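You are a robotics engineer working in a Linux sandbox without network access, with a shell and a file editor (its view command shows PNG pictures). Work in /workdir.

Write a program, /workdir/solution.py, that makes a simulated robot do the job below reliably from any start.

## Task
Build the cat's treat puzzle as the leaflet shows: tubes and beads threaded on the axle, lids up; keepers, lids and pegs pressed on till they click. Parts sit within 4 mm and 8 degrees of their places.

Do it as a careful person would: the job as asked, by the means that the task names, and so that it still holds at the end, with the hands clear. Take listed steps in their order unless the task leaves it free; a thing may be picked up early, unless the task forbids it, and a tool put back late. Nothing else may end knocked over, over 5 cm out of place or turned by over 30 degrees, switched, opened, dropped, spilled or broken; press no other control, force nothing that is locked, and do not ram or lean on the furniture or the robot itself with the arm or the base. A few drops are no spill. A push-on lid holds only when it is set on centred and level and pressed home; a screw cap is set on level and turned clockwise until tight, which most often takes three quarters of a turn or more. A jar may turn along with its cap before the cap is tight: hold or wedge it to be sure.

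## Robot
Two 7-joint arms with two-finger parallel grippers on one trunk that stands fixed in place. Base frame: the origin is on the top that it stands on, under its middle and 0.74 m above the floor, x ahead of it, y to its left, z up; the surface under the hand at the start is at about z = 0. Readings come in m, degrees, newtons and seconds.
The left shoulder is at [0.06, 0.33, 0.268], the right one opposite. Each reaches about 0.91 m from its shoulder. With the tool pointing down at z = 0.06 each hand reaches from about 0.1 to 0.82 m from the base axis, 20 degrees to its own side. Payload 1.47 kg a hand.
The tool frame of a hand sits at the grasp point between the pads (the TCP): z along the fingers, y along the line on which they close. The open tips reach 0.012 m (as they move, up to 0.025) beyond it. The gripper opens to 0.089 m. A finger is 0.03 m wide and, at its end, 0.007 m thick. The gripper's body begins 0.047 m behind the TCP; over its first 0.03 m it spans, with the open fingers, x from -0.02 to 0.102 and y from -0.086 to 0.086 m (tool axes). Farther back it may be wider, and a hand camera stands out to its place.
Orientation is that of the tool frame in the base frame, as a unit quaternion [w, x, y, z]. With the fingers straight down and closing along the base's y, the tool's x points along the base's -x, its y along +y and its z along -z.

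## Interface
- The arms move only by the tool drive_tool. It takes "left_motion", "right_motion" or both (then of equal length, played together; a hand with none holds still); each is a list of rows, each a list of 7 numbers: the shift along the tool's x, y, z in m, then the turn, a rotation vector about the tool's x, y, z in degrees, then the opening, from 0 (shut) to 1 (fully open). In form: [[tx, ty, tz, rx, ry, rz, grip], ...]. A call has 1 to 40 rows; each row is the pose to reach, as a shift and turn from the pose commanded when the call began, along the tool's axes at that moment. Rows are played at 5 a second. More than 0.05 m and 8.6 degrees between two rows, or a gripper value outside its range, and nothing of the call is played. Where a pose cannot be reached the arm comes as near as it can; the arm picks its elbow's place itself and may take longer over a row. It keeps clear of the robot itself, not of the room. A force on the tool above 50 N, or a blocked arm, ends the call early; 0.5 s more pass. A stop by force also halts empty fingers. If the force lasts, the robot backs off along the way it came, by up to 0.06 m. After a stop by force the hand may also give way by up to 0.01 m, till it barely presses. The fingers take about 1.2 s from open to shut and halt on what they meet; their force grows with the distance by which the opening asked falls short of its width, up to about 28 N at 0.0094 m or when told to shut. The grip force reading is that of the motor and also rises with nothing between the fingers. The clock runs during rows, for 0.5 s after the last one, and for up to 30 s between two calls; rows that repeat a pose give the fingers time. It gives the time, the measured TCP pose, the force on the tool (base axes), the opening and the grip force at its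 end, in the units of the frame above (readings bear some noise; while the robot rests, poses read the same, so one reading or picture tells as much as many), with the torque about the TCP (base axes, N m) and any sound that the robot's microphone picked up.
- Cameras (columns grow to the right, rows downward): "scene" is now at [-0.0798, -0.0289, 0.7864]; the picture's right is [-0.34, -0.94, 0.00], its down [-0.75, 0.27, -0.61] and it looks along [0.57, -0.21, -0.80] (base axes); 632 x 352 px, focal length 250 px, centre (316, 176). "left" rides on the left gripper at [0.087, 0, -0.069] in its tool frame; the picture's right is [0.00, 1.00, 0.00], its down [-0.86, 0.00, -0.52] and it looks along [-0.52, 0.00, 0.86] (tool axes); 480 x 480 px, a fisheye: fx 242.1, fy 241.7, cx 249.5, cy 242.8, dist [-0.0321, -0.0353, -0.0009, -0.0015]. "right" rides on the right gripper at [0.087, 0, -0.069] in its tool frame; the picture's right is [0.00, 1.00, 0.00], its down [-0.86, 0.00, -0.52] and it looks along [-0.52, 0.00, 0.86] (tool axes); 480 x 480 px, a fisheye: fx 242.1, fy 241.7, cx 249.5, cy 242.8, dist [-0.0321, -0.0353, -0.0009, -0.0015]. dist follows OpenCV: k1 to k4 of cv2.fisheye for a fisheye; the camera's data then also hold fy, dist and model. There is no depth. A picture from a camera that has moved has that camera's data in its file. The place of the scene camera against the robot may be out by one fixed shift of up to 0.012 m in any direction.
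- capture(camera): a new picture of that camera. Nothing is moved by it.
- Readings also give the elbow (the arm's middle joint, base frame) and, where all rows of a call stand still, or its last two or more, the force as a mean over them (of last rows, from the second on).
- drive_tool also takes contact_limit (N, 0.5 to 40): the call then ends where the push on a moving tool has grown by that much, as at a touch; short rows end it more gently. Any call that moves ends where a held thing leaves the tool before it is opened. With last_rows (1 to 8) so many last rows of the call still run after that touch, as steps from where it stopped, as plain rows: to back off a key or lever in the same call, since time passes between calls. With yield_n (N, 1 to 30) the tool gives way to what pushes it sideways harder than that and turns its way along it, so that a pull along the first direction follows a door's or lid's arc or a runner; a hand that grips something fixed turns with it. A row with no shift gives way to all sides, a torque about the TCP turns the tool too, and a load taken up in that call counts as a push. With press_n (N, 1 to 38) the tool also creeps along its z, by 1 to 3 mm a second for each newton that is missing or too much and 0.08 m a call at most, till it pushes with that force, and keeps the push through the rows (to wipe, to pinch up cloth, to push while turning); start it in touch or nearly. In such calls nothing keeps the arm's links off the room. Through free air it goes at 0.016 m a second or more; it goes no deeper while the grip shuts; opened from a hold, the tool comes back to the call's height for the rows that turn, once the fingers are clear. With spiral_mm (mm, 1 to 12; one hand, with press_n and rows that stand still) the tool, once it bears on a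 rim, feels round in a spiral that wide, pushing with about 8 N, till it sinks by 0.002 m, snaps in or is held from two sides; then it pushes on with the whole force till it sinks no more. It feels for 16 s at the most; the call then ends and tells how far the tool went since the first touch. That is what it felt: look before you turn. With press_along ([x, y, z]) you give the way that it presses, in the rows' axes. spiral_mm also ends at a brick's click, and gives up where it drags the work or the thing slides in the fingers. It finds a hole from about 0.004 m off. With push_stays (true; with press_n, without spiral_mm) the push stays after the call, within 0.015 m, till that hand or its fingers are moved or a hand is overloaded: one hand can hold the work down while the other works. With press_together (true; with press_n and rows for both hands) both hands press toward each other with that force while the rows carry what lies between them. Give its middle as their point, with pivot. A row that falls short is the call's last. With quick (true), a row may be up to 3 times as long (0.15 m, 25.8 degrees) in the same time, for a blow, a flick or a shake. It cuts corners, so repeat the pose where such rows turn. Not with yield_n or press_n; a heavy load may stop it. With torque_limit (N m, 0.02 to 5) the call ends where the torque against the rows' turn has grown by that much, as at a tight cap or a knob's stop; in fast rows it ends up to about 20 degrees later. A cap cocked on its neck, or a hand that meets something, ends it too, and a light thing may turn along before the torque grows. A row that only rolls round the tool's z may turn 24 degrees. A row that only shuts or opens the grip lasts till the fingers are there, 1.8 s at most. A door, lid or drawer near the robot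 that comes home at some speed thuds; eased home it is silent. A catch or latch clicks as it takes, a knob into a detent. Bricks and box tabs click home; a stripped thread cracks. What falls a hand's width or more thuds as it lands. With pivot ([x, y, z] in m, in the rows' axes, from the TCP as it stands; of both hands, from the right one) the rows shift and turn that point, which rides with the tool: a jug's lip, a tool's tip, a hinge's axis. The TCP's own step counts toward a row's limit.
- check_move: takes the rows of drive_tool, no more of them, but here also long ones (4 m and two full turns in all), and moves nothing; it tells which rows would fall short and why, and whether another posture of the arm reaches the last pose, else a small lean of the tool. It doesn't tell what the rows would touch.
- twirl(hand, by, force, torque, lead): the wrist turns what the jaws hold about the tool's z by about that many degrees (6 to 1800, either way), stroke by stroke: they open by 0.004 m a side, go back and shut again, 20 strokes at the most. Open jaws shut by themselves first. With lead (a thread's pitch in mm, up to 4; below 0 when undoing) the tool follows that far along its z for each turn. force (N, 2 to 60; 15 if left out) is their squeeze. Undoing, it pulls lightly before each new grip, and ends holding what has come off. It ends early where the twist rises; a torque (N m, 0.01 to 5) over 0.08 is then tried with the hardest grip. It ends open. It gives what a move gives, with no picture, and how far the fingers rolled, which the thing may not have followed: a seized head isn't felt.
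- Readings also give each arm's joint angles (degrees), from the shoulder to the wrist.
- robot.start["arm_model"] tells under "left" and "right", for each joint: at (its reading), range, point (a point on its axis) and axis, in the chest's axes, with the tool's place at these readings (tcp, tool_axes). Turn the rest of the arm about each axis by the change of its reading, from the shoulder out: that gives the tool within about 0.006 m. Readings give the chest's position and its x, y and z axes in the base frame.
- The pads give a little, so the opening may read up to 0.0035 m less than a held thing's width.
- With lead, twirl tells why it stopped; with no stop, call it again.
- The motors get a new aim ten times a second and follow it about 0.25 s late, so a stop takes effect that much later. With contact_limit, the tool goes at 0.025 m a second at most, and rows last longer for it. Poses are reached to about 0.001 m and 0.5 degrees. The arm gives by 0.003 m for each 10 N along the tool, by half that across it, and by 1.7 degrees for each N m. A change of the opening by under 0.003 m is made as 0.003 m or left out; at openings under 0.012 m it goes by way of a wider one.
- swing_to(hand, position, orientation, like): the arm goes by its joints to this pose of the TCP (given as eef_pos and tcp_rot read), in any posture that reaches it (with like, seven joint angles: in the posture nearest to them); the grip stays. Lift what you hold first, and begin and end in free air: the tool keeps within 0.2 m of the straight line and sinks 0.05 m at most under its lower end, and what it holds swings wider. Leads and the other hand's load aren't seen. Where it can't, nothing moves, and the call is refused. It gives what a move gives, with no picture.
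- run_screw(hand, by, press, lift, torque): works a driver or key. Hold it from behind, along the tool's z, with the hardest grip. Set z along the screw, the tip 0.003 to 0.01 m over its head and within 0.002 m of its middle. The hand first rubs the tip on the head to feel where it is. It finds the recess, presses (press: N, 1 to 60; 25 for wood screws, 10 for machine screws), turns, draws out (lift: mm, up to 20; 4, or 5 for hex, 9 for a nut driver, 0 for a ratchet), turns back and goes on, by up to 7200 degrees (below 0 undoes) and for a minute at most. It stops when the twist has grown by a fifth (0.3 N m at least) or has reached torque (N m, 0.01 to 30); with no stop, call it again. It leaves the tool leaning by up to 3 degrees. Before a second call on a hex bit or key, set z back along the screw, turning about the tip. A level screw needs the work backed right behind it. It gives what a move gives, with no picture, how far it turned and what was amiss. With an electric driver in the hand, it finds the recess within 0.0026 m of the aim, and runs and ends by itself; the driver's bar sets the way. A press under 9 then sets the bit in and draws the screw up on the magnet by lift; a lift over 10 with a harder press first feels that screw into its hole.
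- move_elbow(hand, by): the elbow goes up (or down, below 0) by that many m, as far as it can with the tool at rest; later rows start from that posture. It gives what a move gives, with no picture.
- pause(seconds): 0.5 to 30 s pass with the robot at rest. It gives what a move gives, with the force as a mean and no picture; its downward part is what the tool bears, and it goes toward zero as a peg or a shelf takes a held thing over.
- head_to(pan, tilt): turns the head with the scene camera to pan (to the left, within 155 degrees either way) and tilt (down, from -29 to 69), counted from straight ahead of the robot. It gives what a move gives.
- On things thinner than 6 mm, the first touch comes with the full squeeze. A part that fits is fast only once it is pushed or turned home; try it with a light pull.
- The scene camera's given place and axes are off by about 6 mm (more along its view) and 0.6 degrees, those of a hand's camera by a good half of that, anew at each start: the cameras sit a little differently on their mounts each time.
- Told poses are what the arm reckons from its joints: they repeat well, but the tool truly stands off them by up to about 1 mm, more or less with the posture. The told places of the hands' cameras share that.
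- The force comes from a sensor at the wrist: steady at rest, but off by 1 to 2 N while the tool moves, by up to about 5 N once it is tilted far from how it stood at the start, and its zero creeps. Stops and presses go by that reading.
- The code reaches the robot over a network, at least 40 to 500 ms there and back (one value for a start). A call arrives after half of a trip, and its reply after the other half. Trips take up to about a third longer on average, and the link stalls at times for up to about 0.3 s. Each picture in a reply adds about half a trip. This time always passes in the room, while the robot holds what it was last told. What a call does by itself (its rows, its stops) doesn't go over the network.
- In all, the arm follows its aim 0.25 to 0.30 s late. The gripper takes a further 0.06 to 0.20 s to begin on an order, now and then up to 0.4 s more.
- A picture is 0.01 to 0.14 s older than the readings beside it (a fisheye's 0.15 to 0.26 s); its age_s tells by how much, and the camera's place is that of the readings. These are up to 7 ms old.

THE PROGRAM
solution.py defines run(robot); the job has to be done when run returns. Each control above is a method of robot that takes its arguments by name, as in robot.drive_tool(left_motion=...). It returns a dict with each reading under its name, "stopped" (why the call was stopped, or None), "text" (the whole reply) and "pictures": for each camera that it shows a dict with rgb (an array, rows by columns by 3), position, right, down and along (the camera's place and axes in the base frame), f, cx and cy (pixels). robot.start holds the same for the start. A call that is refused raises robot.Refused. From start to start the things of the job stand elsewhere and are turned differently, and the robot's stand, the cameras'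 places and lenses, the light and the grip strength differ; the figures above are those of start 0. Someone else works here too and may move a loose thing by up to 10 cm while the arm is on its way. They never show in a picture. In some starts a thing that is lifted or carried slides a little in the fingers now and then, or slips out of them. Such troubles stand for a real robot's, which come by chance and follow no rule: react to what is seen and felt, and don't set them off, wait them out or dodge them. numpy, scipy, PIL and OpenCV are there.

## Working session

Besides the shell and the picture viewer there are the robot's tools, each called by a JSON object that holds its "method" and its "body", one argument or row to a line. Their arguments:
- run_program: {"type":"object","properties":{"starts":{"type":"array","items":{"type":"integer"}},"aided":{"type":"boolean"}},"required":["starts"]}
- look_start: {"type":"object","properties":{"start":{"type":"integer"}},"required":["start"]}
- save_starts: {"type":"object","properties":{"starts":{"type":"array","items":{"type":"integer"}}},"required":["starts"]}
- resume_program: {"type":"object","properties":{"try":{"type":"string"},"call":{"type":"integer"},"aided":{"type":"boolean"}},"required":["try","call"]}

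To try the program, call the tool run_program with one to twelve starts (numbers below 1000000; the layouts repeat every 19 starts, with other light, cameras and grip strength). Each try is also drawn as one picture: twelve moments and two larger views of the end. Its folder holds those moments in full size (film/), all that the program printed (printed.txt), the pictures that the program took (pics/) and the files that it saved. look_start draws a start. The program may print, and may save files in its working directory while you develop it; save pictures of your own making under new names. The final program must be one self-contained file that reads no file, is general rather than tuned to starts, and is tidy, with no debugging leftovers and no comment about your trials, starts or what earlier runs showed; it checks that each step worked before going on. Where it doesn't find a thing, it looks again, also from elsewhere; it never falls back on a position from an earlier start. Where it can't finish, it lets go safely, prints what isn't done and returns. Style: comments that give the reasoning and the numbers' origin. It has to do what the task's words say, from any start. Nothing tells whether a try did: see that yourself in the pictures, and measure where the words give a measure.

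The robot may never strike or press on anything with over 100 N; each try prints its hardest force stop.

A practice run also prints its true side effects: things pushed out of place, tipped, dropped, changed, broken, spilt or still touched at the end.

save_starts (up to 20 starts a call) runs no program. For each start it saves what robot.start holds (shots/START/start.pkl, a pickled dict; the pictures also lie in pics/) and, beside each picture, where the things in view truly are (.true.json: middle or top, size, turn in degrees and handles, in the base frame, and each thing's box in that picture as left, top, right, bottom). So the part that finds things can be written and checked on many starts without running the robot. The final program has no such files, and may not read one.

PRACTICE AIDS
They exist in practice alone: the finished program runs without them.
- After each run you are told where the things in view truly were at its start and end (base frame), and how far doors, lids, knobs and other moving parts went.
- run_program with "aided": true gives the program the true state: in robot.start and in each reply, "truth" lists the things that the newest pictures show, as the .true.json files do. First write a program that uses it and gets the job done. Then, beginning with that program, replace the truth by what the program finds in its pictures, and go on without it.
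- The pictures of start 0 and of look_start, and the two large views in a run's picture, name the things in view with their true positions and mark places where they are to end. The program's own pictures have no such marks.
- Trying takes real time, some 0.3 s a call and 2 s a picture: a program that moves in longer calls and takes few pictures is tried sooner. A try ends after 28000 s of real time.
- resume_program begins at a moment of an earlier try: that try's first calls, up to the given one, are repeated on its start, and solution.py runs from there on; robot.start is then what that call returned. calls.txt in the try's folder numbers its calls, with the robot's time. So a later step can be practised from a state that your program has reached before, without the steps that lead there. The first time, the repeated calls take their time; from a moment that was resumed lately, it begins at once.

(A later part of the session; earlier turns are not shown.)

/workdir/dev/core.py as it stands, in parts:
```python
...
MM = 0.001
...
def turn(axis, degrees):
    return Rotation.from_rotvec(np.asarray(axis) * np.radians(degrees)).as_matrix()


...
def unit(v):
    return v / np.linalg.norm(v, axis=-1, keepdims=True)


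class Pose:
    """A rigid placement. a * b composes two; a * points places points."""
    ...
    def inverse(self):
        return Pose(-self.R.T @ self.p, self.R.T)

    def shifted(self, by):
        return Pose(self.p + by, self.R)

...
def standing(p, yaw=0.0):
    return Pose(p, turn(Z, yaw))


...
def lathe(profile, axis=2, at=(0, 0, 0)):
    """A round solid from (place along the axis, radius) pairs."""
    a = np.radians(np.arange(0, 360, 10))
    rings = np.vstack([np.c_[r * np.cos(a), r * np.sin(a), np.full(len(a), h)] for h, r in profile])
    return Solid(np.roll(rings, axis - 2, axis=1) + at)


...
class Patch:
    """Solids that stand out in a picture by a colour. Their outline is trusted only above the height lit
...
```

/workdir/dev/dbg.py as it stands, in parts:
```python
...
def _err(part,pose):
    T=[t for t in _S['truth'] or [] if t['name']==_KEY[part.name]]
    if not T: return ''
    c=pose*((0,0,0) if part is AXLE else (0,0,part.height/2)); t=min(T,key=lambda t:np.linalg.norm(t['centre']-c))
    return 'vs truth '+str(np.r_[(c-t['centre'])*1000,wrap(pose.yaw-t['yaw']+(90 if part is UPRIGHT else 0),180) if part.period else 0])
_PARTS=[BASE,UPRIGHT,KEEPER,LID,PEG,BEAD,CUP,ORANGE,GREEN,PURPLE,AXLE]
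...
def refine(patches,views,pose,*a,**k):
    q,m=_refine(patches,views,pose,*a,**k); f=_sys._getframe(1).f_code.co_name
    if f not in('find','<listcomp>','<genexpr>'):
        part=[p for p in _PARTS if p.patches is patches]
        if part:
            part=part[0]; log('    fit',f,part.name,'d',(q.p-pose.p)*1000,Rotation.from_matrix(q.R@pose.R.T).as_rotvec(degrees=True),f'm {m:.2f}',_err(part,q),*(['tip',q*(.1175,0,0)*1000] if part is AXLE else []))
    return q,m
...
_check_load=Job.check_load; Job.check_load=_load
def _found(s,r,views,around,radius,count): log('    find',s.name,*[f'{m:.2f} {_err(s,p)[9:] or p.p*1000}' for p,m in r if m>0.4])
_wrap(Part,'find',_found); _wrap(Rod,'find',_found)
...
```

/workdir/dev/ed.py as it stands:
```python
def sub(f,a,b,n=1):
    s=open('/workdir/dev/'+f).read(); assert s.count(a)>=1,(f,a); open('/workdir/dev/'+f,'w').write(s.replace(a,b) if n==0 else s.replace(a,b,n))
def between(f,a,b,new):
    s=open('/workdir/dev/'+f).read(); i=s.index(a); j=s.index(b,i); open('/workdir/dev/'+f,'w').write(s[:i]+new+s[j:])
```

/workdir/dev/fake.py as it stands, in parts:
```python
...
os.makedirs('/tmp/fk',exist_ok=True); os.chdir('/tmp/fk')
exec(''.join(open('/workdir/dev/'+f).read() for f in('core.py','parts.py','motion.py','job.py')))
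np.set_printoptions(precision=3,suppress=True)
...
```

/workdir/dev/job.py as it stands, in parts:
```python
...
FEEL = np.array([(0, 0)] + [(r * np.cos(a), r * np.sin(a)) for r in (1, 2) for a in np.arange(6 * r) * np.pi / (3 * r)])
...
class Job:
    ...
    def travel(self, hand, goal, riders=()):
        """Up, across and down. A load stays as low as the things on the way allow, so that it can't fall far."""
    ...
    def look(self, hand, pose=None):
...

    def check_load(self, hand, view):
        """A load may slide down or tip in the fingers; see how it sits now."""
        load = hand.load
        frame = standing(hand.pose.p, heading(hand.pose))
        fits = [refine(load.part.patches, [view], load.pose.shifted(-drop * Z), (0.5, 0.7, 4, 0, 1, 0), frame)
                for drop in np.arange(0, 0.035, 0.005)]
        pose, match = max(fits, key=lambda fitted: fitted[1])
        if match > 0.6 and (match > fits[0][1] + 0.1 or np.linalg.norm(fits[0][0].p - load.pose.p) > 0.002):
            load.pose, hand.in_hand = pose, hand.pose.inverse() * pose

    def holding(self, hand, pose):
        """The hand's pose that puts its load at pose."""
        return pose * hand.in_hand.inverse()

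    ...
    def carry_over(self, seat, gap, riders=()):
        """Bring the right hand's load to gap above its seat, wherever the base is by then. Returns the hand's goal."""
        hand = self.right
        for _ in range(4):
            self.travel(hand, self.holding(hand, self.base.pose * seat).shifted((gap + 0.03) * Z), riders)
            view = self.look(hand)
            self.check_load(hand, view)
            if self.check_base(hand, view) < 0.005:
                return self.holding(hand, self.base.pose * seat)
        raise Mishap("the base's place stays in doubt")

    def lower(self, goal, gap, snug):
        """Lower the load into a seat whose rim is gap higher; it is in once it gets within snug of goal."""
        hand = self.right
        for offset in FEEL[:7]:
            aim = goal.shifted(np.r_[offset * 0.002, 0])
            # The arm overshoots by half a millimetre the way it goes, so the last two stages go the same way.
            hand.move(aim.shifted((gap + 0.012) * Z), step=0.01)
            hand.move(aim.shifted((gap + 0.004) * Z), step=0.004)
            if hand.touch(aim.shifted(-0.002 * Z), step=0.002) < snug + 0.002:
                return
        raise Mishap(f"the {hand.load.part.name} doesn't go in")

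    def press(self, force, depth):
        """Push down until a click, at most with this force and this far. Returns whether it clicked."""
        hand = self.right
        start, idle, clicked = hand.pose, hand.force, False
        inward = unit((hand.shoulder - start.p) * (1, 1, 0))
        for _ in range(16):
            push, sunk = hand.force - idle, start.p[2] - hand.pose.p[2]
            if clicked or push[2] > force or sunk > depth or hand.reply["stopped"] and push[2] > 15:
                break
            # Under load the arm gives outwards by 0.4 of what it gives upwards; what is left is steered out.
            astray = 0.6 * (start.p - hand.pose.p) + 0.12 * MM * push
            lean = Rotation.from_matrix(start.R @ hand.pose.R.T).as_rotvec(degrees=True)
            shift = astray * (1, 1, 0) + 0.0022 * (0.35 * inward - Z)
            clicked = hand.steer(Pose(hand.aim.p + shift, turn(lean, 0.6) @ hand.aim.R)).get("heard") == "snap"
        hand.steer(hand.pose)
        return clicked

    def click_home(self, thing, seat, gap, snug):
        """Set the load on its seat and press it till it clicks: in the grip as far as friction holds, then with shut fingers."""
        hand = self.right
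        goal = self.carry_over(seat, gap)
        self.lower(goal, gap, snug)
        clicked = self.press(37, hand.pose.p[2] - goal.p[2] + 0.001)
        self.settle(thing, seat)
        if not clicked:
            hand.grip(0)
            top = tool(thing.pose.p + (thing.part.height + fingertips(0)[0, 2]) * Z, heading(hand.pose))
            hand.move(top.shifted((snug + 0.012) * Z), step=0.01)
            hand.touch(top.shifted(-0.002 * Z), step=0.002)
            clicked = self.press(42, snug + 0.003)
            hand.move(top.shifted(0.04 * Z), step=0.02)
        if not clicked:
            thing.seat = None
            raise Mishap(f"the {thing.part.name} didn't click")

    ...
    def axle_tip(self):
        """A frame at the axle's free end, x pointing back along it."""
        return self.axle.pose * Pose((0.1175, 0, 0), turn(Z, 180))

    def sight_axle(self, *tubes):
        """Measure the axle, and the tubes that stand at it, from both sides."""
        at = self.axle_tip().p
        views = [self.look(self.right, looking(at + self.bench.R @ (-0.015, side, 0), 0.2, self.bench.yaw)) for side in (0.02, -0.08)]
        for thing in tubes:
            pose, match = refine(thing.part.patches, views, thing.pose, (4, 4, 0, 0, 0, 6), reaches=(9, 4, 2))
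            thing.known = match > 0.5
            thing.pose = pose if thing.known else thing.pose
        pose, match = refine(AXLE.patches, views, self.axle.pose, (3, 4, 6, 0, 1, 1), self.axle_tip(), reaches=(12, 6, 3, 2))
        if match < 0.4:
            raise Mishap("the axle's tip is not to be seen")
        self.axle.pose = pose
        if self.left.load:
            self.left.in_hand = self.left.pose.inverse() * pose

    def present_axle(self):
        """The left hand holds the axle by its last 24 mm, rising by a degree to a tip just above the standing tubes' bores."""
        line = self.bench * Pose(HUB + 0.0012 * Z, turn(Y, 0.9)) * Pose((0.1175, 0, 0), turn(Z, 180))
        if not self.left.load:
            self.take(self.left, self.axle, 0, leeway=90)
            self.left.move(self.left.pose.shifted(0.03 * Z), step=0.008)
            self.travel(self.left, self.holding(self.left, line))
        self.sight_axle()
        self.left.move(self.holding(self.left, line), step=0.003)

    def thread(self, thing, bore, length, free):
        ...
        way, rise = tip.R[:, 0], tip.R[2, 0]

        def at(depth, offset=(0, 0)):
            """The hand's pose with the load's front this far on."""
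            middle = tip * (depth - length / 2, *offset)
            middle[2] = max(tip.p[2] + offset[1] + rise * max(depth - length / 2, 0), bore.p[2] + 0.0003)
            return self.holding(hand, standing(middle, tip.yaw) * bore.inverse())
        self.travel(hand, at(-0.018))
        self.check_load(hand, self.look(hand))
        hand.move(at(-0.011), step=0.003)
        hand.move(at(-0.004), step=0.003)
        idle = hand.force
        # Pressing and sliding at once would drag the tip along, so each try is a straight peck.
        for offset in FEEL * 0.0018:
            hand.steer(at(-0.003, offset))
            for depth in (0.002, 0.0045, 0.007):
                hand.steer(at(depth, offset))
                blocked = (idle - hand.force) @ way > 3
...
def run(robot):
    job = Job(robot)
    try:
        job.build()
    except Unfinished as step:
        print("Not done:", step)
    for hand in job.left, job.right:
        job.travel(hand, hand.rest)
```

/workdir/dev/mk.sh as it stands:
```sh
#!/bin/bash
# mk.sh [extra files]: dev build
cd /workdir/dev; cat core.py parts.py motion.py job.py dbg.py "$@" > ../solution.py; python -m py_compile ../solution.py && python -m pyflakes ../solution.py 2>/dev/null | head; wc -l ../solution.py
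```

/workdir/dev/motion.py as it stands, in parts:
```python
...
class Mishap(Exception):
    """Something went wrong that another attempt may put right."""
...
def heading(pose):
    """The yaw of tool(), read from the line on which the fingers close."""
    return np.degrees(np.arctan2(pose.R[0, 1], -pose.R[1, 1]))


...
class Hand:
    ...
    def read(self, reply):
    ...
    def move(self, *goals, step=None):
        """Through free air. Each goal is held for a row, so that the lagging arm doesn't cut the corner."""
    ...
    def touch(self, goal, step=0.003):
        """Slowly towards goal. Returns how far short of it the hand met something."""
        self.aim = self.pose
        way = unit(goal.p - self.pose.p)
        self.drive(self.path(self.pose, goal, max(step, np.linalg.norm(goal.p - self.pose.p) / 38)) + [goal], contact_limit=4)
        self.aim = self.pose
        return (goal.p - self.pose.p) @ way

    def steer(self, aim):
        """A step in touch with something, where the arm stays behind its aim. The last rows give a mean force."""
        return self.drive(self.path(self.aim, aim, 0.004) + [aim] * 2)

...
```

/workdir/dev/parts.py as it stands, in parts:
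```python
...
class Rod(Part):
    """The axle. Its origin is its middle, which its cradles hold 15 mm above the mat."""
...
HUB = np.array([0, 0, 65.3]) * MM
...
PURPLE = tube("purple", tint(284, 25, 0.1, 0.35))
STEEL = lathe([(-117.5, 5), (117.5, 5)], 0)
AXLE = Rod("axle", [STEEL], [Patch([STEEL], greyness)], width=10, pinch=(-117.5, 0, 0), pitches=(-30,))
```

View /workdir/v/a.png

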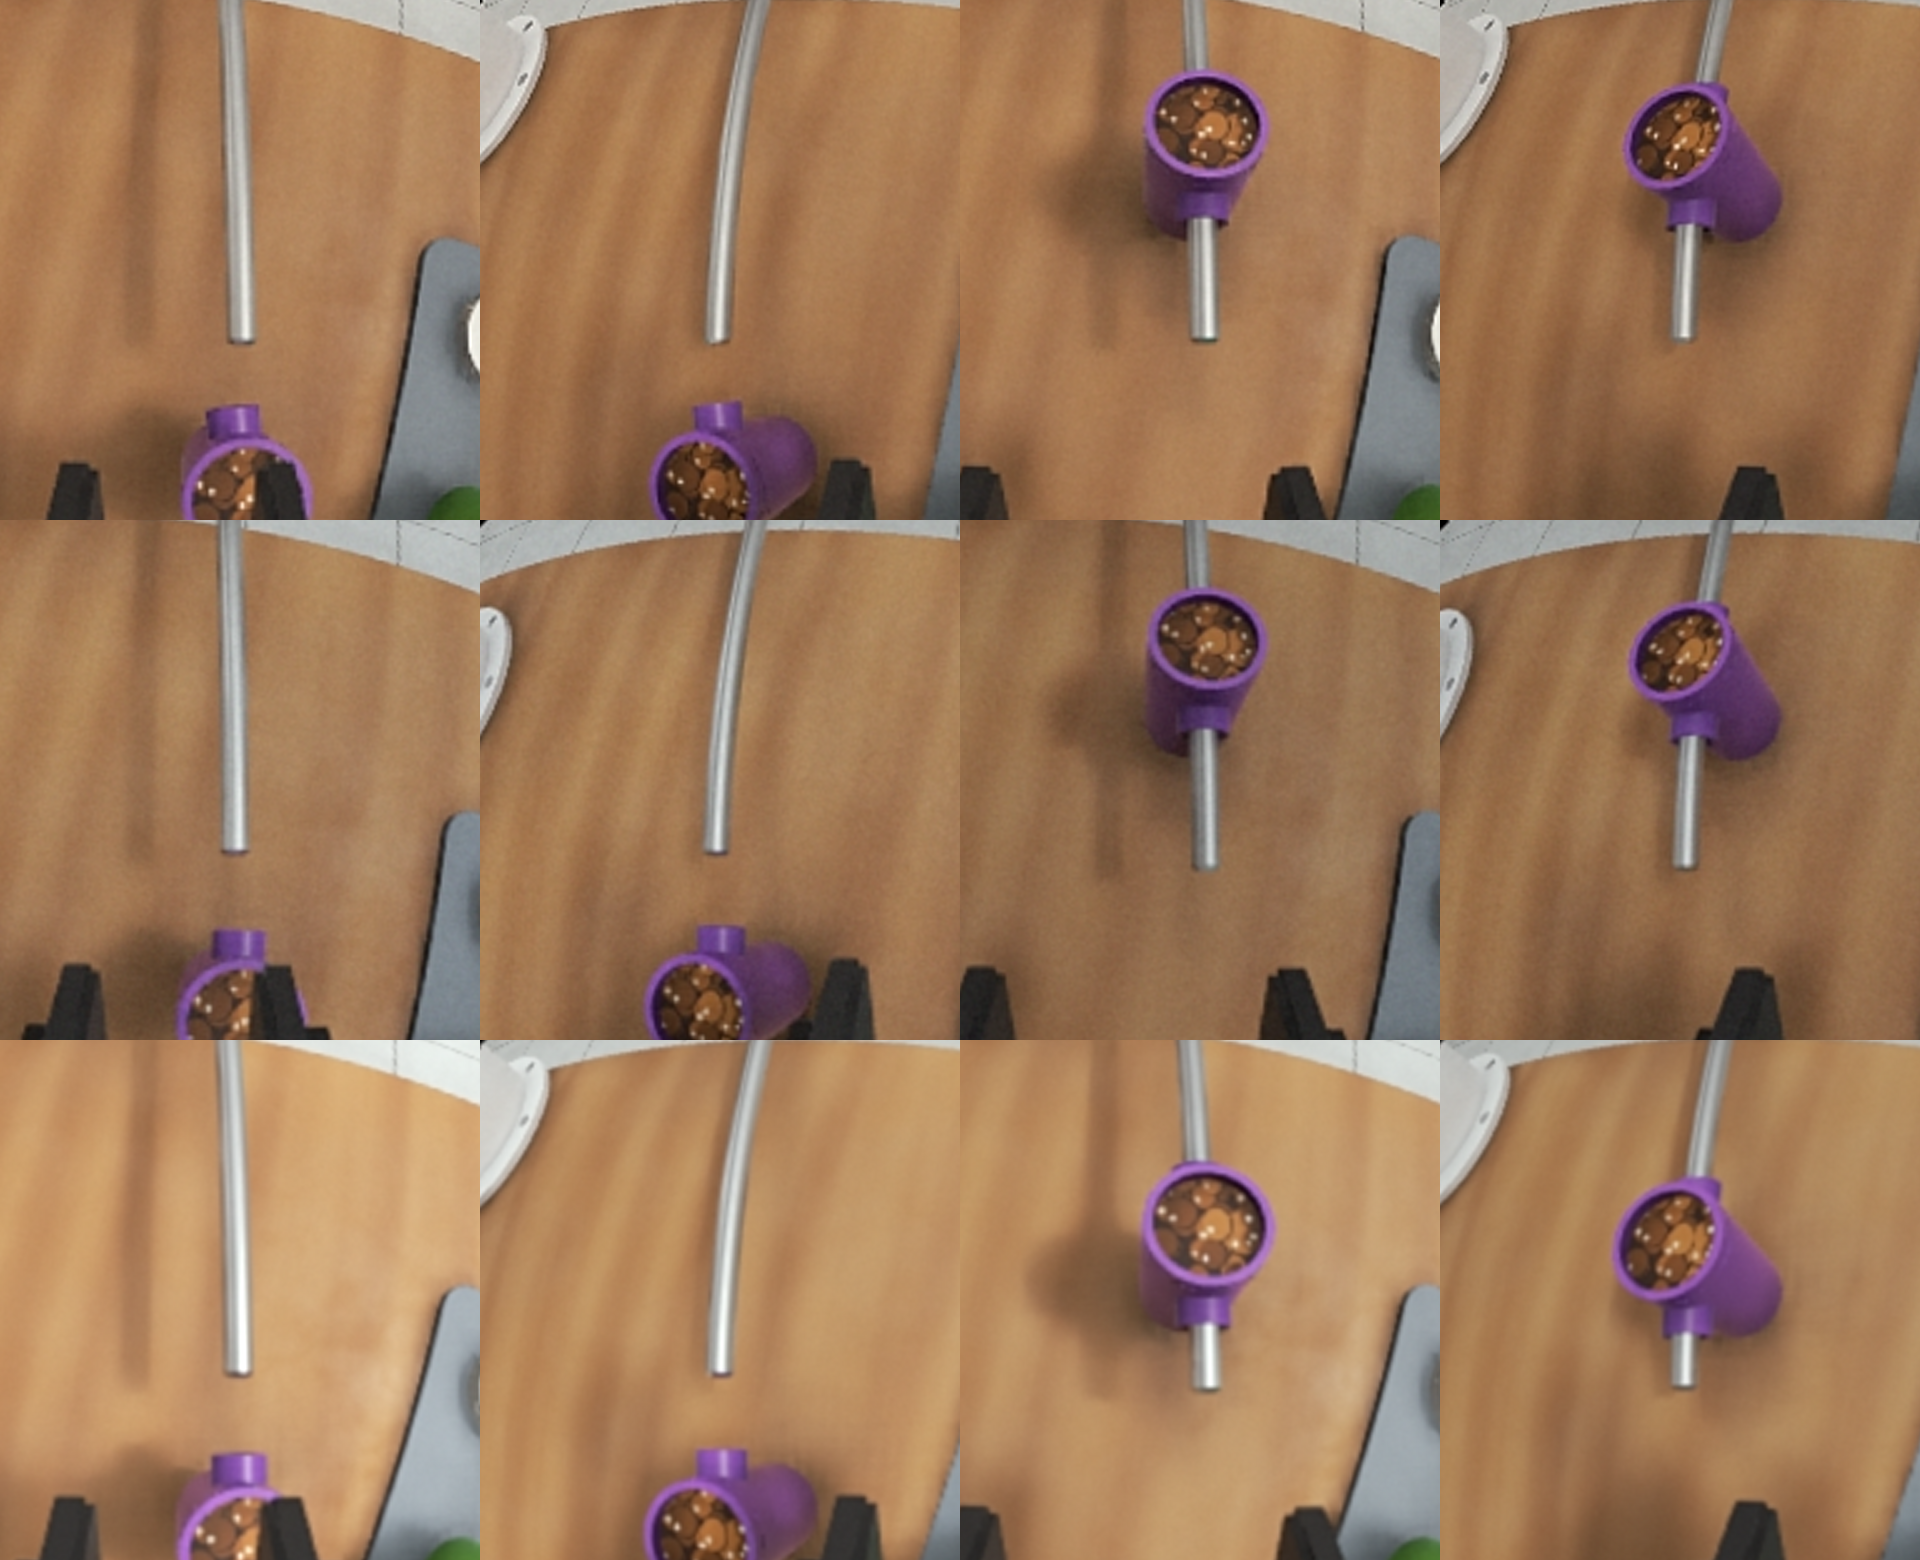

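```bash
cd /workdir/runs; grep -v "fit check_load" 011_start5/log.txt | sed -n '/STEP 6/,/STEP 9/p' | cut -c1-170 | head -90
```

```text
    93 c44 STEP 6 fit_upright
    96 c46   pic 20 r pocket_side<fit_upright
    96 c46     fit check upright d [-1.  -0.3  0. ] [0.  0.  0.8] m 0.94 vs truth [-0.6 -1.4  0.  -0.4]
    96 c46  pocket -1 1.5513692959597023
   101 c48    move_elbow right 0.024765983004000458 [ -5.  23. -33.  97.  14.  64. -44.]
   101 c49   pic 21 r approach<fit_upright
   101 c49     fit check upright d [ 0.5 -0.3  0. ] [0.  0.  0.2] m 0.97 vs truth [-0.1 -1.8  0.  -0.2]
   106 c51     touch close_on<fit_upright short -0.4 [ 531.7 -642.3  107.6] F [-0.2 -0.1  0.2]
   108 c52     grip 0.000 w 0.0159 F [-0.2  1.2  0.3] J [ -7  29 -30 103  18  53 -47]
   113 c54   pic 22 r carry_over<fit_upright
   113 c54       truth upright [0.484, -0.137, 0.134] yaw -73.0 tilt 0
   113 c54     load upright slid [0. 0. 0.] refit [ 1.8 -0.5  0.7] m 0.87 vs truth [ 0.2  0.2 -0.1  0. ]
   113 c54     fit check_base base d [-0.7  0.4  0. ] [ 0.   0.  -0.2] m 0.93 vs truth [ 0.5 -0.5 -0.5 -0.1]
   120 c57    STOP stopped in row 17 (right hand): the force on the tool changed by as mu None drive<touch<lower<fit_upright
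   120 c57     touch lower<fit_upright short 2.1 [ 483.7 -136.2  114.6] F [-0.3 -0.4  0.3]
   122 c58     grip 0.030 w 0.03 F [-0.4 -0.2  0.2] J [ 28   8  -4 127   1  45   7]
   123 c60   pic 23 r confirm<fit_upright
   123 c60       truth upright [0.483, -0.136, 0.079] yaw -73.0 tilt 0
   123 c60     fit check_base base d [-0.1 -0.1  0. ] [0. 0. 0.] m 0.94 vs truth [ 0.3 -0.6 -0.5 -0.1]
   123 c60     fit check upright d [ 0.  -0.2  0. ] [0.  0.  0.5] m 0.94 vs truth [ 0.9 -0.9  0.   0.4]
   123 c60 STEP 7 fit_upright
   129 c62    move_elbow right 0.020361660276634996 [  8. -14. -55. 140.  25.  29. -70.]
   129 c63   pic 24 r pocket_side<fit_upright
   129 c63     fit check upright d [-1.5 -1.7  0. ] [0.  0.  0.2] m 0.92 vs truth [-0.9 -2.   0.  -0.5]
   129 c63  pocket 1 1.548500441226099
   131 c65   pic 25 r approach<fit_upright
   131 c65     fit check upright d [1.  1.1 0. ] [0.  0.  0.1] m 0.97 vs truth [ 0.2 -0.9  0.  -0.4]
   136 c67     touch close_on<fit_upright short -0.3 [ 452.6 -644.5  107.7] F [-0.4  0.   0.4]
   138 c68     grip 0.000 w 0.0159 F [-0.5  0.3  0.2] J [  2  20 -43 119  18  48 -53]
   142 c70   pic 26 r carry_over<fit_upright
   142 c70       truth upright [0.552, -0.358, 0.135] yaw 107.0 tilt 0
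   142 c70     load upright slid [ 0.7 -0.5  5. ] refit [0.1 0.  0.7] m 0.89 vs truth [ 0.4 -0.6  4.7 -0.1]
   142 c70     fit check_base base d [-0.2  0.7  0. ] [ 0.   0.  -0.1] m 0.99 vs truth [ 0.2  0.  -0.5 -0.2]
   149 c73    STOP stopped in row 16 (right hand): the force on the tool changed by as mu None drive<touch<lower<fit_upright
   149 c73     touch lower<fit_upright short 7.3 [ 551.5 -355.5  115. ] F [ 0.  -0.3  0.9]
   155 c76    STOP stopped in row 15 (right hand): the force on the tool changed by as mu None drive<touch<lower<fit_upright
   155 c76     touch lower<fit_upright short 7.2 [ 552.6 -356.   114.9] F [-0.9  0.1  0. ]
   159 c79    STOP stopped in row 4 (right hand): the force on the tool changed by as muc None drive<touch<lower<fit_upright
   159 c79     touch lower<fit_upright short 29.6 [ 552.6 -354.2  137.3] F [-0.7 -0.6  0.6]
   165 c82    STOP stopped in row 15 (right hand): the force on the tool changed by as mu None drive<touch<lower<fit_upright
   165 c82     touch lower<fit_upright short 7.1 [ 550.5 -355.3  114.8] F [ 1.7 -1.1  0.3]
   172 c85    STOP stopped in row 16 (right hand): the force on the tool changed by as mu None drive<touch<lower<fit_upright
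   172 c85     touch lower<fit_upright short 7.4 [ 549.1 -355.6  115.1] F [-0.6  0.1  0.7]
   179 c88    STOP stopped in row 15 (right hand): the force on the tool changed by as mu None drive<touch<lower<fit_upright
   179 c88     touch lower<fit_upright short 7.2 [ 550.1 -356.3  114.9] F [-0.6  2.3  0.8]
   183 c91    STOP stopped in row 3 (right hand): the force on the tool changed by as muc None drive<touch<lower<fit_upright
   183 c91     touch lower<fit_upright short 30.6 [ 551.9 -356.3  138.3] F [-1.   0.6 -0.2]
   183 c91 !! fit_upright: the upright doesn't go in
   192 c94    STOP stopped in row 14 (right hand): the force on the tool changed by as mu None drive<touch<set_down<recover
   192 c94     touch set_down<recover short 9.2 [ 452.9 -644.2  107.9] F [-0.8  0.2  0.7]
   194 c95     grip 0.034 w 0.034 F [-0.6  0.   0.2] J [  0  20 -41 118  17  48 -52]
   198 c98   pic 27 r pocket_side<fit_upright
   198 c98     fit check upright d [-1.   0.4  0. ] [ 0.   0.  -0.1] m 0.92 vs truth [ 0.2 -0.6  0.  -0.5]
   198 c98  pocket 1 1.5285161024341019
   200 c100   pic 28 r approach<fit_upright
   200 c100     fit check upright d [ 0.6 -0.2  0. ] [ 0.   0.  -0.1] m 0.97 vs truth [ 0.7 -0.8  0.  -0.5]
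   205 c102     touch close_on<fit_upright short -0.1 [ 451.2 -645.3  107.9] F [-0.4  0.1  0.5]
   207 c103     grip 0.000 w 0.0159 F [-0.8  1.5  0.7] J [ -1  19 -40 119  17  48 -52]
   211 c105   pic 29 r carry_over<fit_upright
   211 c105     load upright slid [ 2.2 -0.5  6.1] refit [0.5 0.2 0.4] m 0.85 vs truth [ 0.9 -0.8  6.1  0. ]
   211 c105     fit check_base base d [-1.2 -0.1  0. ] [ 0.   0.  -0.4] m 0.99 vs truth [ 0.  -0.  -0.5  0.4]
   218 c108    STOP stopped in row 14 (right hand): the force on the tool changed by as mu None drive<touch<lower<fit_upright
   218 c108     touch lower<fit_upright short 8.3 [ 548.5 -356.   115.3] F [0.4 0.2 1. ]
   222 c111    STOP stopped in row 3 (right hand): the force on the tool changed by as muc None drive<touch<lower<fit_upright
   222 c111     touch lower<fit_upright short 30.5 [ 550.2 -356.3  137.5] F [-0.8 -0.6  0.2]
   225 c114    STOP stopped in row 4 (right hand): the force on the tool changed by as muc None drive<touch<lower<fit_upright
   225 c114     touch lower<fit_upright short 29.5 [ 549.8 -355.   136.5] F [-1.3 -1.4  0. ]
   230 c117    STOP stopped in row 9 (right hand): the force on the tool changed by as muc None drive<touch<lower<fit_upright
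   230 c117     touch lower<fit_upright short 18.9 [ 548.  -355.5  125.9] F [ 1.  -1.  -0.5]
   237 c120    STOP stopped in row 15 (right hand): the force on the tool changed by as mu None drive<touch<lower<fit_upright
   237 c120     touch lower<fit_upright short 8.2 [ 547.3 -355.8  115.2] F [ 1.4 -0.4  0.6]
   243 c123    STOP stopped in row 14 (right hand): the force on the tool changed by as mu None drive<touch<lower<fit_upright
   243 c123     touch lower<fit_upright short 10.2 [ 546.5 -356.9  117.2] F [-1.2  2.6 -0.3]
   247 c126    STOP stopped in row 3 (right hand): the force on the tool changed by as muc None drive<touch<lower<fit_upright
   247 c126     touch lower<fit_upright short 30.9 [ 548.3 -357.4  137.9] F [-1.9 -0.1  0.4]
   247 c126 !! fit_upright: the upright doesn't go in
   256 c129    STOP stopped in row 14 (right hand): the force on the tool changed by as mu None drive<touch<set_down<recover
   256 c129     touch set_down<recover short 10.4 [ 452.7 -643.6  108.4] F [-0.9  0.1  0.8]
   258 c130     grip 0.034 w 0.034 F [-0.7  0.   0.4] J [ -3  20 -38 118  15  49 -51]
   262 c133   pic 30 r pocket_side<fit_upright
   262 c133       truth cat puzzle base [0.562, -0.232, 0.021] yaw 106.0 tilt 0
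   262 c133     fit check upright d [-2.2  0.6  0. ] [0.  0.  0.3] m 0.86 vs truth [-0.3 -0.8  0.  -0.2]
   262 c133  pocket 1 1.7695423963925603
   265 c135   pic 31 r approach<fit_upright
   265 c135     fit check upright d [0.6 0.1 0. ] [ 0.   0.  -0.1] m 0.97 vs truth [ 0.4 -0.7  0.  -0.3]
   270 c137     touch close_on<fit_upright short -0.0 [ 451.6 -643.8  108. ] F [-0.9  0.   0.3]
   271 c138     grip 0.000 w 0.0159 F [-0.9  0.2  0.4] J [ -5  18 -35 119  14  47 -51]
   275 c140   pic 32 r carry_over<fit_upright
   275 c140       truth upright [0.547, -0.357, 0.135] yaw 106.0 tilt 0
   275 c140     load upright slid [ 1.8 -0.2 -0.9] refit [0.8 0.2 0.7] m 0.82 vs truth [ 1.5 -1.3 -1.1  0.3]
```

```bash
cd /workdir/runs; grep -h -E "grip|swing|elbow|STEP" 011_start15/log.txt 011_start18/log.txt | cut -c1-130 | head -70
```

```text
     4 c1    swing_to left None [ -4. -23.  -1. 131.  -0.  72.  -5.]
     7 c2    swing_to right None [-21.  -3.  -3. 112.   0.  71. -24.]
     7 c2 STEP 1 calibrate right
    31 c14 STEP 2 survey right  
    39 c18 STEP 3 calibrate left
    68 c29    move_elbow left 0.022771359273007108 [ 10.  28.  32.  99.  18.  43. -75.]
    72 c32 STEP 4 survey left  
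    77 c36 STEP 5 lay_out_bench
    97 c44 STEP 6 fit_upright
   111 c51     grip 0.000 w 0.0158 F [-0.3 -0.2  0.1] J [ 106  -33 -133  104  -29   56  -14]
   126 c57     grip 0.030 w 0.03 F [-0.2  0.   0. ] J [102  25 -73 126  31  51   6]
   128 c59 STEP 7 fit_upright
   142 c66     grip 0.000 w 0.0158 F [-0.3  0.   0.2] J [ 102  -17 -138  122  -16   46  -26]
   160 c75     grip 0.030 w 0.03 F [-0.1  0.2  0.2] J [ 106    5 -103  138    6   43   -5]
   162 c77 STEP 8 stand_ready left 
   177 c83     grip 0.000 w 0.0399 F [-0.3  0.4  0.5] J [ 25  42  -6  84   5  54 100]
   188 c86     grip 0.058 w 0.0584 F [-0.3  0.1  0.3] J [ 33  -5   1 156   0  29 135]
   190 c87 STEP 9 present_axle
   205 c96     grip 0.000 w 0.0099 F [ 0.  -1.1  0.6] J [ 38  14  -3 140 -92  13 116]
   215 c99    move_elbow left 0.215124370850181 [  -5.  -18.  -38.  161.   20.   51. -136.]
   222 c101    move_elbow right 0.021697203062625903 [114.  13. -60. 127.  58.  38. -89.]
   231 c109 STEP 10 thread_tube purple tube 
   237 c113    move_elbow right 0.02208201637309526 [ 76.  22. -32. 110.  55.  45. -90.]
   247 c119     grip 0.000 w 0.0399 F [-0.1 -0.2 -0.3] J [ 82  26 -26 120  52  31 -85]
   288 c148     grip 0.052 w 0.0515 F [-0.1  0.  -0.5] J [ 85  40 -24  98  47  36 -69]
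   290 c149 STEP 11 thread_bead
     4 c1    swing_to left None [ -5. -22.  -0. 130.   0.  72.  -5.]
     7 c2    swing_to right None [-19.  -3.  -5. 112.  -0.  71. -24.]
     7 c2 STEP 1 calibrate right
    34 c14 STEP 2 survey right  
    50 c22 STEP 3 calibrate left
    78 c33    move_elbow left 0.024524556054944635 [ 18.  36.  27.  87.  16.  46. -72.]
    82 c36 STEP 4 survey left  
    89 c40 STEP 5 lay_out_bench
   110 c48 STEP 6 fit_upright
   125 c55     grip 0.000 w 0.016 F [0.  0.  0.1] J [ 106  -34 -133  104  -29   56  -14]
   140 c61     grip 0.030 w 0.03 F [ 0.1 -0.2 -0.5] J [ 144  -21 -115  124  -26   49   49]
   142 c63 STEP 7 fit_upright
   150 c65    move_elbow right 0.18076142525243627 [  1. -15. -48. 144.  25.  27. -66.]
   160 c71     grip 0.000 w 0.016 F [ 0.1  1.  -0.1] J [ -4  16 -36 121  13  46 -48]
   174 c77     grip 0.030 w 0.03 F [-0.2  0.3  0.2] J [ 14  -2 -18 139   0  43   2]
   176 c79 STEP 8 stand_ready left 
   192 c85     grip 0.000 w 0.04 F [-0.2 -0.4  0.2] J [ 30  38 -12  92   9  51 102]
   204 c88     grip 0.058 w 0.0584 F [-0.2 -0.1  0. ] J [ 42  -8  -6 160  -2  28 138]
   206 c89 STEP 9 present_axle
   220 c96     grip 0.000 w 0.0096 F [ 0.2  1.8 -0.2] J [ 44  12  -8 142 -90  13 118]
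   230 c99    move_elbow left 0.24767662063705248 [ -17.  -21.  -30.  165.   19.   52. -138.]
```

```bash
cd /workdir/dev; cat > /tmp/e.py <<'E'
exec(open('/workdir/dev/ed.py').read())
sub('parts.py','''STEEL = lathe([(-117.5, 5), (117.5, 5)], 0)
AXLE = Rod("axle", [STEEL], [Patch([STEEL], greyness)], width=10, pinch=(-117.5, 0, 0), pitches=(-30,))''',
'''# The axle's flanks mirror the wood, so it looks a little thinner than it is. Only its free half is over the top.
AXLE = Rod("axle", [lathe([(-117.5, 5), (117.5, 5)], 0)], [Patch([lathe([(0, 4.7), (117.5, 4.7)], 0)], greyness)],
           width=10, pinch=(-117.5, 0, 0), pitches=(-30,))''')
between('job.py','    def check_load(','    def holding(','''    def check_load(self, hand, view):
        """A load may slide down in the fingers; believe it where that fits the picture clearly better."""
        load = hand.load
        frame = standing(hand.pose.p, heading(hand.pose))
        fits = [refine(load.part.patches, [view], load.pose.shifted(-drop * Z), (0.3, 0.3, 0.5, 0, 0.5, 0), frame, (3, 2))
                for drop in np.arange(0, 0.035, 0.002)]
        pose, match = max(fits, key=lambda fitted: fitted[1])
        if match > max(0.5, fits[0][1] + 0.2):
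            load.pose, hand.in_hand = pose, hand.pose.inverse() * pose

''')
between('job.py','    def lower(','    def click_home(','''    def lower(self, goal, gap, snug):
        """Lower the load into a seat whose rim is gap higher; it is in once it gets within snug of goal."""
        hand = self.right
        for offset in FEEL[:7]:
            aim = goal.shifted(np.r_[offset * 0.0018, 0])
            # The arm overshoots by half a millimetre the way it goes, so the last stages all go straight down.
            hand.move(aim.shifted((gap + 0.02) * Z), step=0.01)
            short = hand.touch(aim.shifted(-0.006 * Z), step=0.0025) - 0.006
            if snug < short < gap - 0.004:
                self.press(9, short)
            if hand.pose.p[2] - goal.p[2] < snug:
                return
            hand.move(hand.pose.shifted((gap + 0.004 - short) * Z), step=0.005)
        raise Mishap(f"the {hand.load.part.name} doesn't go in")

    def press(self, force, depth):
        """Push down until a click, at most with this force and this far. Returns whether it clicked."""
        hand = self.right
        start, idle, clicked = hand.pose, hand.force, False
        inward = unit((hand.shoulder - start.p) * (1, 1, 0))
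        for _ in range(18):
            push, sunk = hand.force - idle, start.p[2] - hand.pose.p[2]
            if clicked or push[2] > force or sunk > depth or hand.reply["stopped"] and push[2] > 15:
                break
            # Under load the arm gives outwards by 0.4 of what it gives upwards; what is left is steered out.
            astray = 0.6 * (start.p - hand.pose.p) + 0.12 * MM * push
            lean = Rotation.from_matrix(start.R @ hand.pose.R.T).as_rotvec(degrees=True)
            shift = astray * (1, 1, 0) + 0.0022 * (0.35 * inward * (push[2] > 2) - Z)
            clicked = hand.steer(Pose(hand.aim.p + shift, turn(lean, 0.6) @ hand.aim.R)).get("heard") == "snap"
        hand.steer(hand.pose)
        return clicked

''')
sub('job.py','''(-0.015, side, 0), 0.2, self.bench.yaw)) for side in (0.02, -0.08)]''','''(-0.015, side, 0), 0.19, self.bench.yaw)) for side in (0.03, -0.07)]''')
sub('job.py','''(3, 4, 6, 0, 1, 1), self.axle_tip(), reaches=(12, 6, 3, 2))
        if match < 0.4:''','''(4, 4, 1.5, 0, 0.3, 0.5), self.axle_tip(), reaches=(12, 6, 3, 2))
        if match < 0.4:''')
sub('job.py','''rising by a degree to a tip just above the standing tubes' bores."""
        line = self.bench * Pose(HUB + 0.0012 * Z, turn(Y, 0.9))''','''so high that the tubes hang just clear of the top."""
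        line = self.bench * Pose(HUB + 0.003 * Z, turn(Y, 0.3))''')
sub('job.py','''        self.check_load(hand, self.look(hand))
        hand.move(at(-0.011), step=0.003)''','''        view = self.look(hand)
        self.check_load(hand, view)
        pose, match = refine(AXLE.patches, [view], self.axle.pose, (1, 1.5, 0, 0, 0, 0), tip, reaches=(6, 3, 2))
        if match > 0.4:
            self.axle.pose = pose
            tip = self.axle_tip()
        hand.move(at(-0.011), step=0.003)''')
sub('dbg.py',"if f not in('find','<listcomp>','<genexpr>'):","if f not in('find','<listcomp>','<genexpr>','check_load','calibrate'):")
sub('dbg.py',"    return 'vs truth '+str(","    return (f\"true z {t['foot_top_z']} \" if part is AXLE else '')+'vs truth '+str(")
sub('dbg.py',"{_err(s,p)[9:] or","{_err(s,p).split('truth')[-1] or")
sub('job.py','''    for hand in job.left, job.right:
        job.travel(hand, hand.rest)''','''    for hand in job.right, job.left:
        if not hand.load:
            job.travel(hand, hand.rest)''')
E
python /tmp/e.py; cat fake.py | head -60; ./mk.sh
```

```text
# dry run: kinematic fake robot, perception replaced by truth
import pickle,json,sys,os,numpy as np
os.makedirs('/tmp/fk',exist_ok=True); os.chdir('/tmp/fk')
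exec(''.join(open('/workdir/dev/'+f).read() for f in('core.py','parts.py','motion.py','job.py')))
np.set_printoptions(precision=3,suppress=True)
n=int(sys.argv[1]); start=pickle.load(open(f'/workdir/shots/{n}/start.pkl','rb'))
T={}
for c in ('scene','left','right'):
    for t in json.load(open(f'/workdir/shots/{n}/pics/000_{c}.true.json'))['things']: T[(t['name'],round(t['centre'][0],2),round(t['centre'][1],2))]=t
class Robot:
    def __init__(s): s.start=start; s.state=dict(start); s.state['stopped']=None; s.rows=0; s.calls=0
    def put(s,h,p):
        x,y,z,w=Rotation.from_matrix(p.R).as_quat(); s.state[h+'_eef_pos']=p.p.tolist(); s.state[h+'_tcp_rot']=[w,x,y,z]
    def swing_to(s,hand,position,orientation,like): s.state[hand+'_eef_pos']=position; s.state[hand+'_tcp_rot']=orientation; return dict(s.state)
    def move_elbow(s,**k): return dict(s.state)
    def drive_tool(s,**k):
        for h in (job.left,job.right):
            rows=k.get(h.side+'_motion')
            if not rows: continue
            assert len(rows)<=40; last=h.pose; s.rows+=len(rows)+3; s.calls+=1
            for i,r in enumerate(rows):
                p=h.pose.nudged(np.r_[r[:3],np.radians(r[3:6])]); d=last.inverse()*p; last=p
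                assert np.linalg.norm(d.p)<0.05 and np.degrees(Rotation.from_matrix(d.R).magnitude())<8.6 and 0<=r[6]<=1,(d.p,r)
                if i%4==3 or i==len(rows)-1:
                    j,m=h.elbow_up(p)
                    if m>1e-3 or abs(j[6])>165: print('  UNREACH',h.side,p.p,round(heading(p)),j.round(),round(m,3),sys._getframe(3).f_code.co_name,sys._getframe(4).f_code.co_name)
            s.put(h.side,p); f=sys._getframe(3)
            s.state[h.side+'_gripper_width']=max(r[6]*FULL_OPENING,h.load.part.width if h.load else f.f_locals['part'].width if f.f_code.co_name=='close_on' else 0)
            s.state['heard']='snap' if f.f_code.co_name=='press' else None
            if f.f_code.co_name=='travel' and V: print('    travel',h.side[0],h.load and h.load.part.name,'z',len(sys._getframe(2).f_locals['goals']),round(sys._getframe(2).f_locals['goals'][0].p[2],3),p.p,round(heading(p)),j.round())
        return dict(s.state)
V=len(sys.argv)>2
robot=Robot(); job=Job(robot)
class FV:
    def __init__(s,h): s.screens=[]; s.eye=Pose(h.pose*CAMERA)
Hand.picture=lambda h:FV(h)
def refine(patches,views,pose,*a,**k): return pose,1
Rod.check=lambda s,v,p:(p,1)
KEY={'upright':'upright','keeper':'axle keeper','lid':'tube lid','peg':'maze peg','bead':'spacer bead','cup':'paw cup','axle':'axle','base':'cat puzzle base','green tube':'green treat tube','orange tube':'orange treat tube','purple tube':'purple treat tube'}
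def tp(t):
    if t['name']=='axle': return standing(t['centre'],wrap(t['yaw'],180))
    return standing([*t['centre'][:2],t['foot_top_z'][0]],t['yaw']-(90 if t['name']=='upright' else 0))
def find(s,*a):
    F=[(tp(t),1) for t in T.values() if t['name']==KEY[s.name]]
    return F+[(F[0][0].shifted([0.03*k,0.05,0]),1) for k in range(4)]
Part.find=Rod.find=find
Job.seek_base=lambda s,v:s.put_base(find(BASE)[0][0])
def fit(a,c,r): return np.zeros(c),1
Job.pocket_side=lambda s,t:1 if t.pose.p[0]<max(u.pose.p[0] for u in s.kit[:2] if not u.seat) or s.placed(UPRIGHT) else -1
def lob(s):
    g=s.loose(GREEN)[0].pose.p; s.bench=standing((min(g[0]-0.13,0.34),0.23 if n==14 else 0.19,0),100); s.easel_end=0.06 if n==14 else 0.01
Job.lay_out_bench=lob
att=Job.attempt
def attempt(s,step,*a):
    if V: print(step.__name__,robot.calls,robot.rows//5)
    att(s,step,*a)
Job.attempt=attempt
job.build(); print(n,'ok',robot.calls,robot.rows/5)
1410 ../solution.py
```

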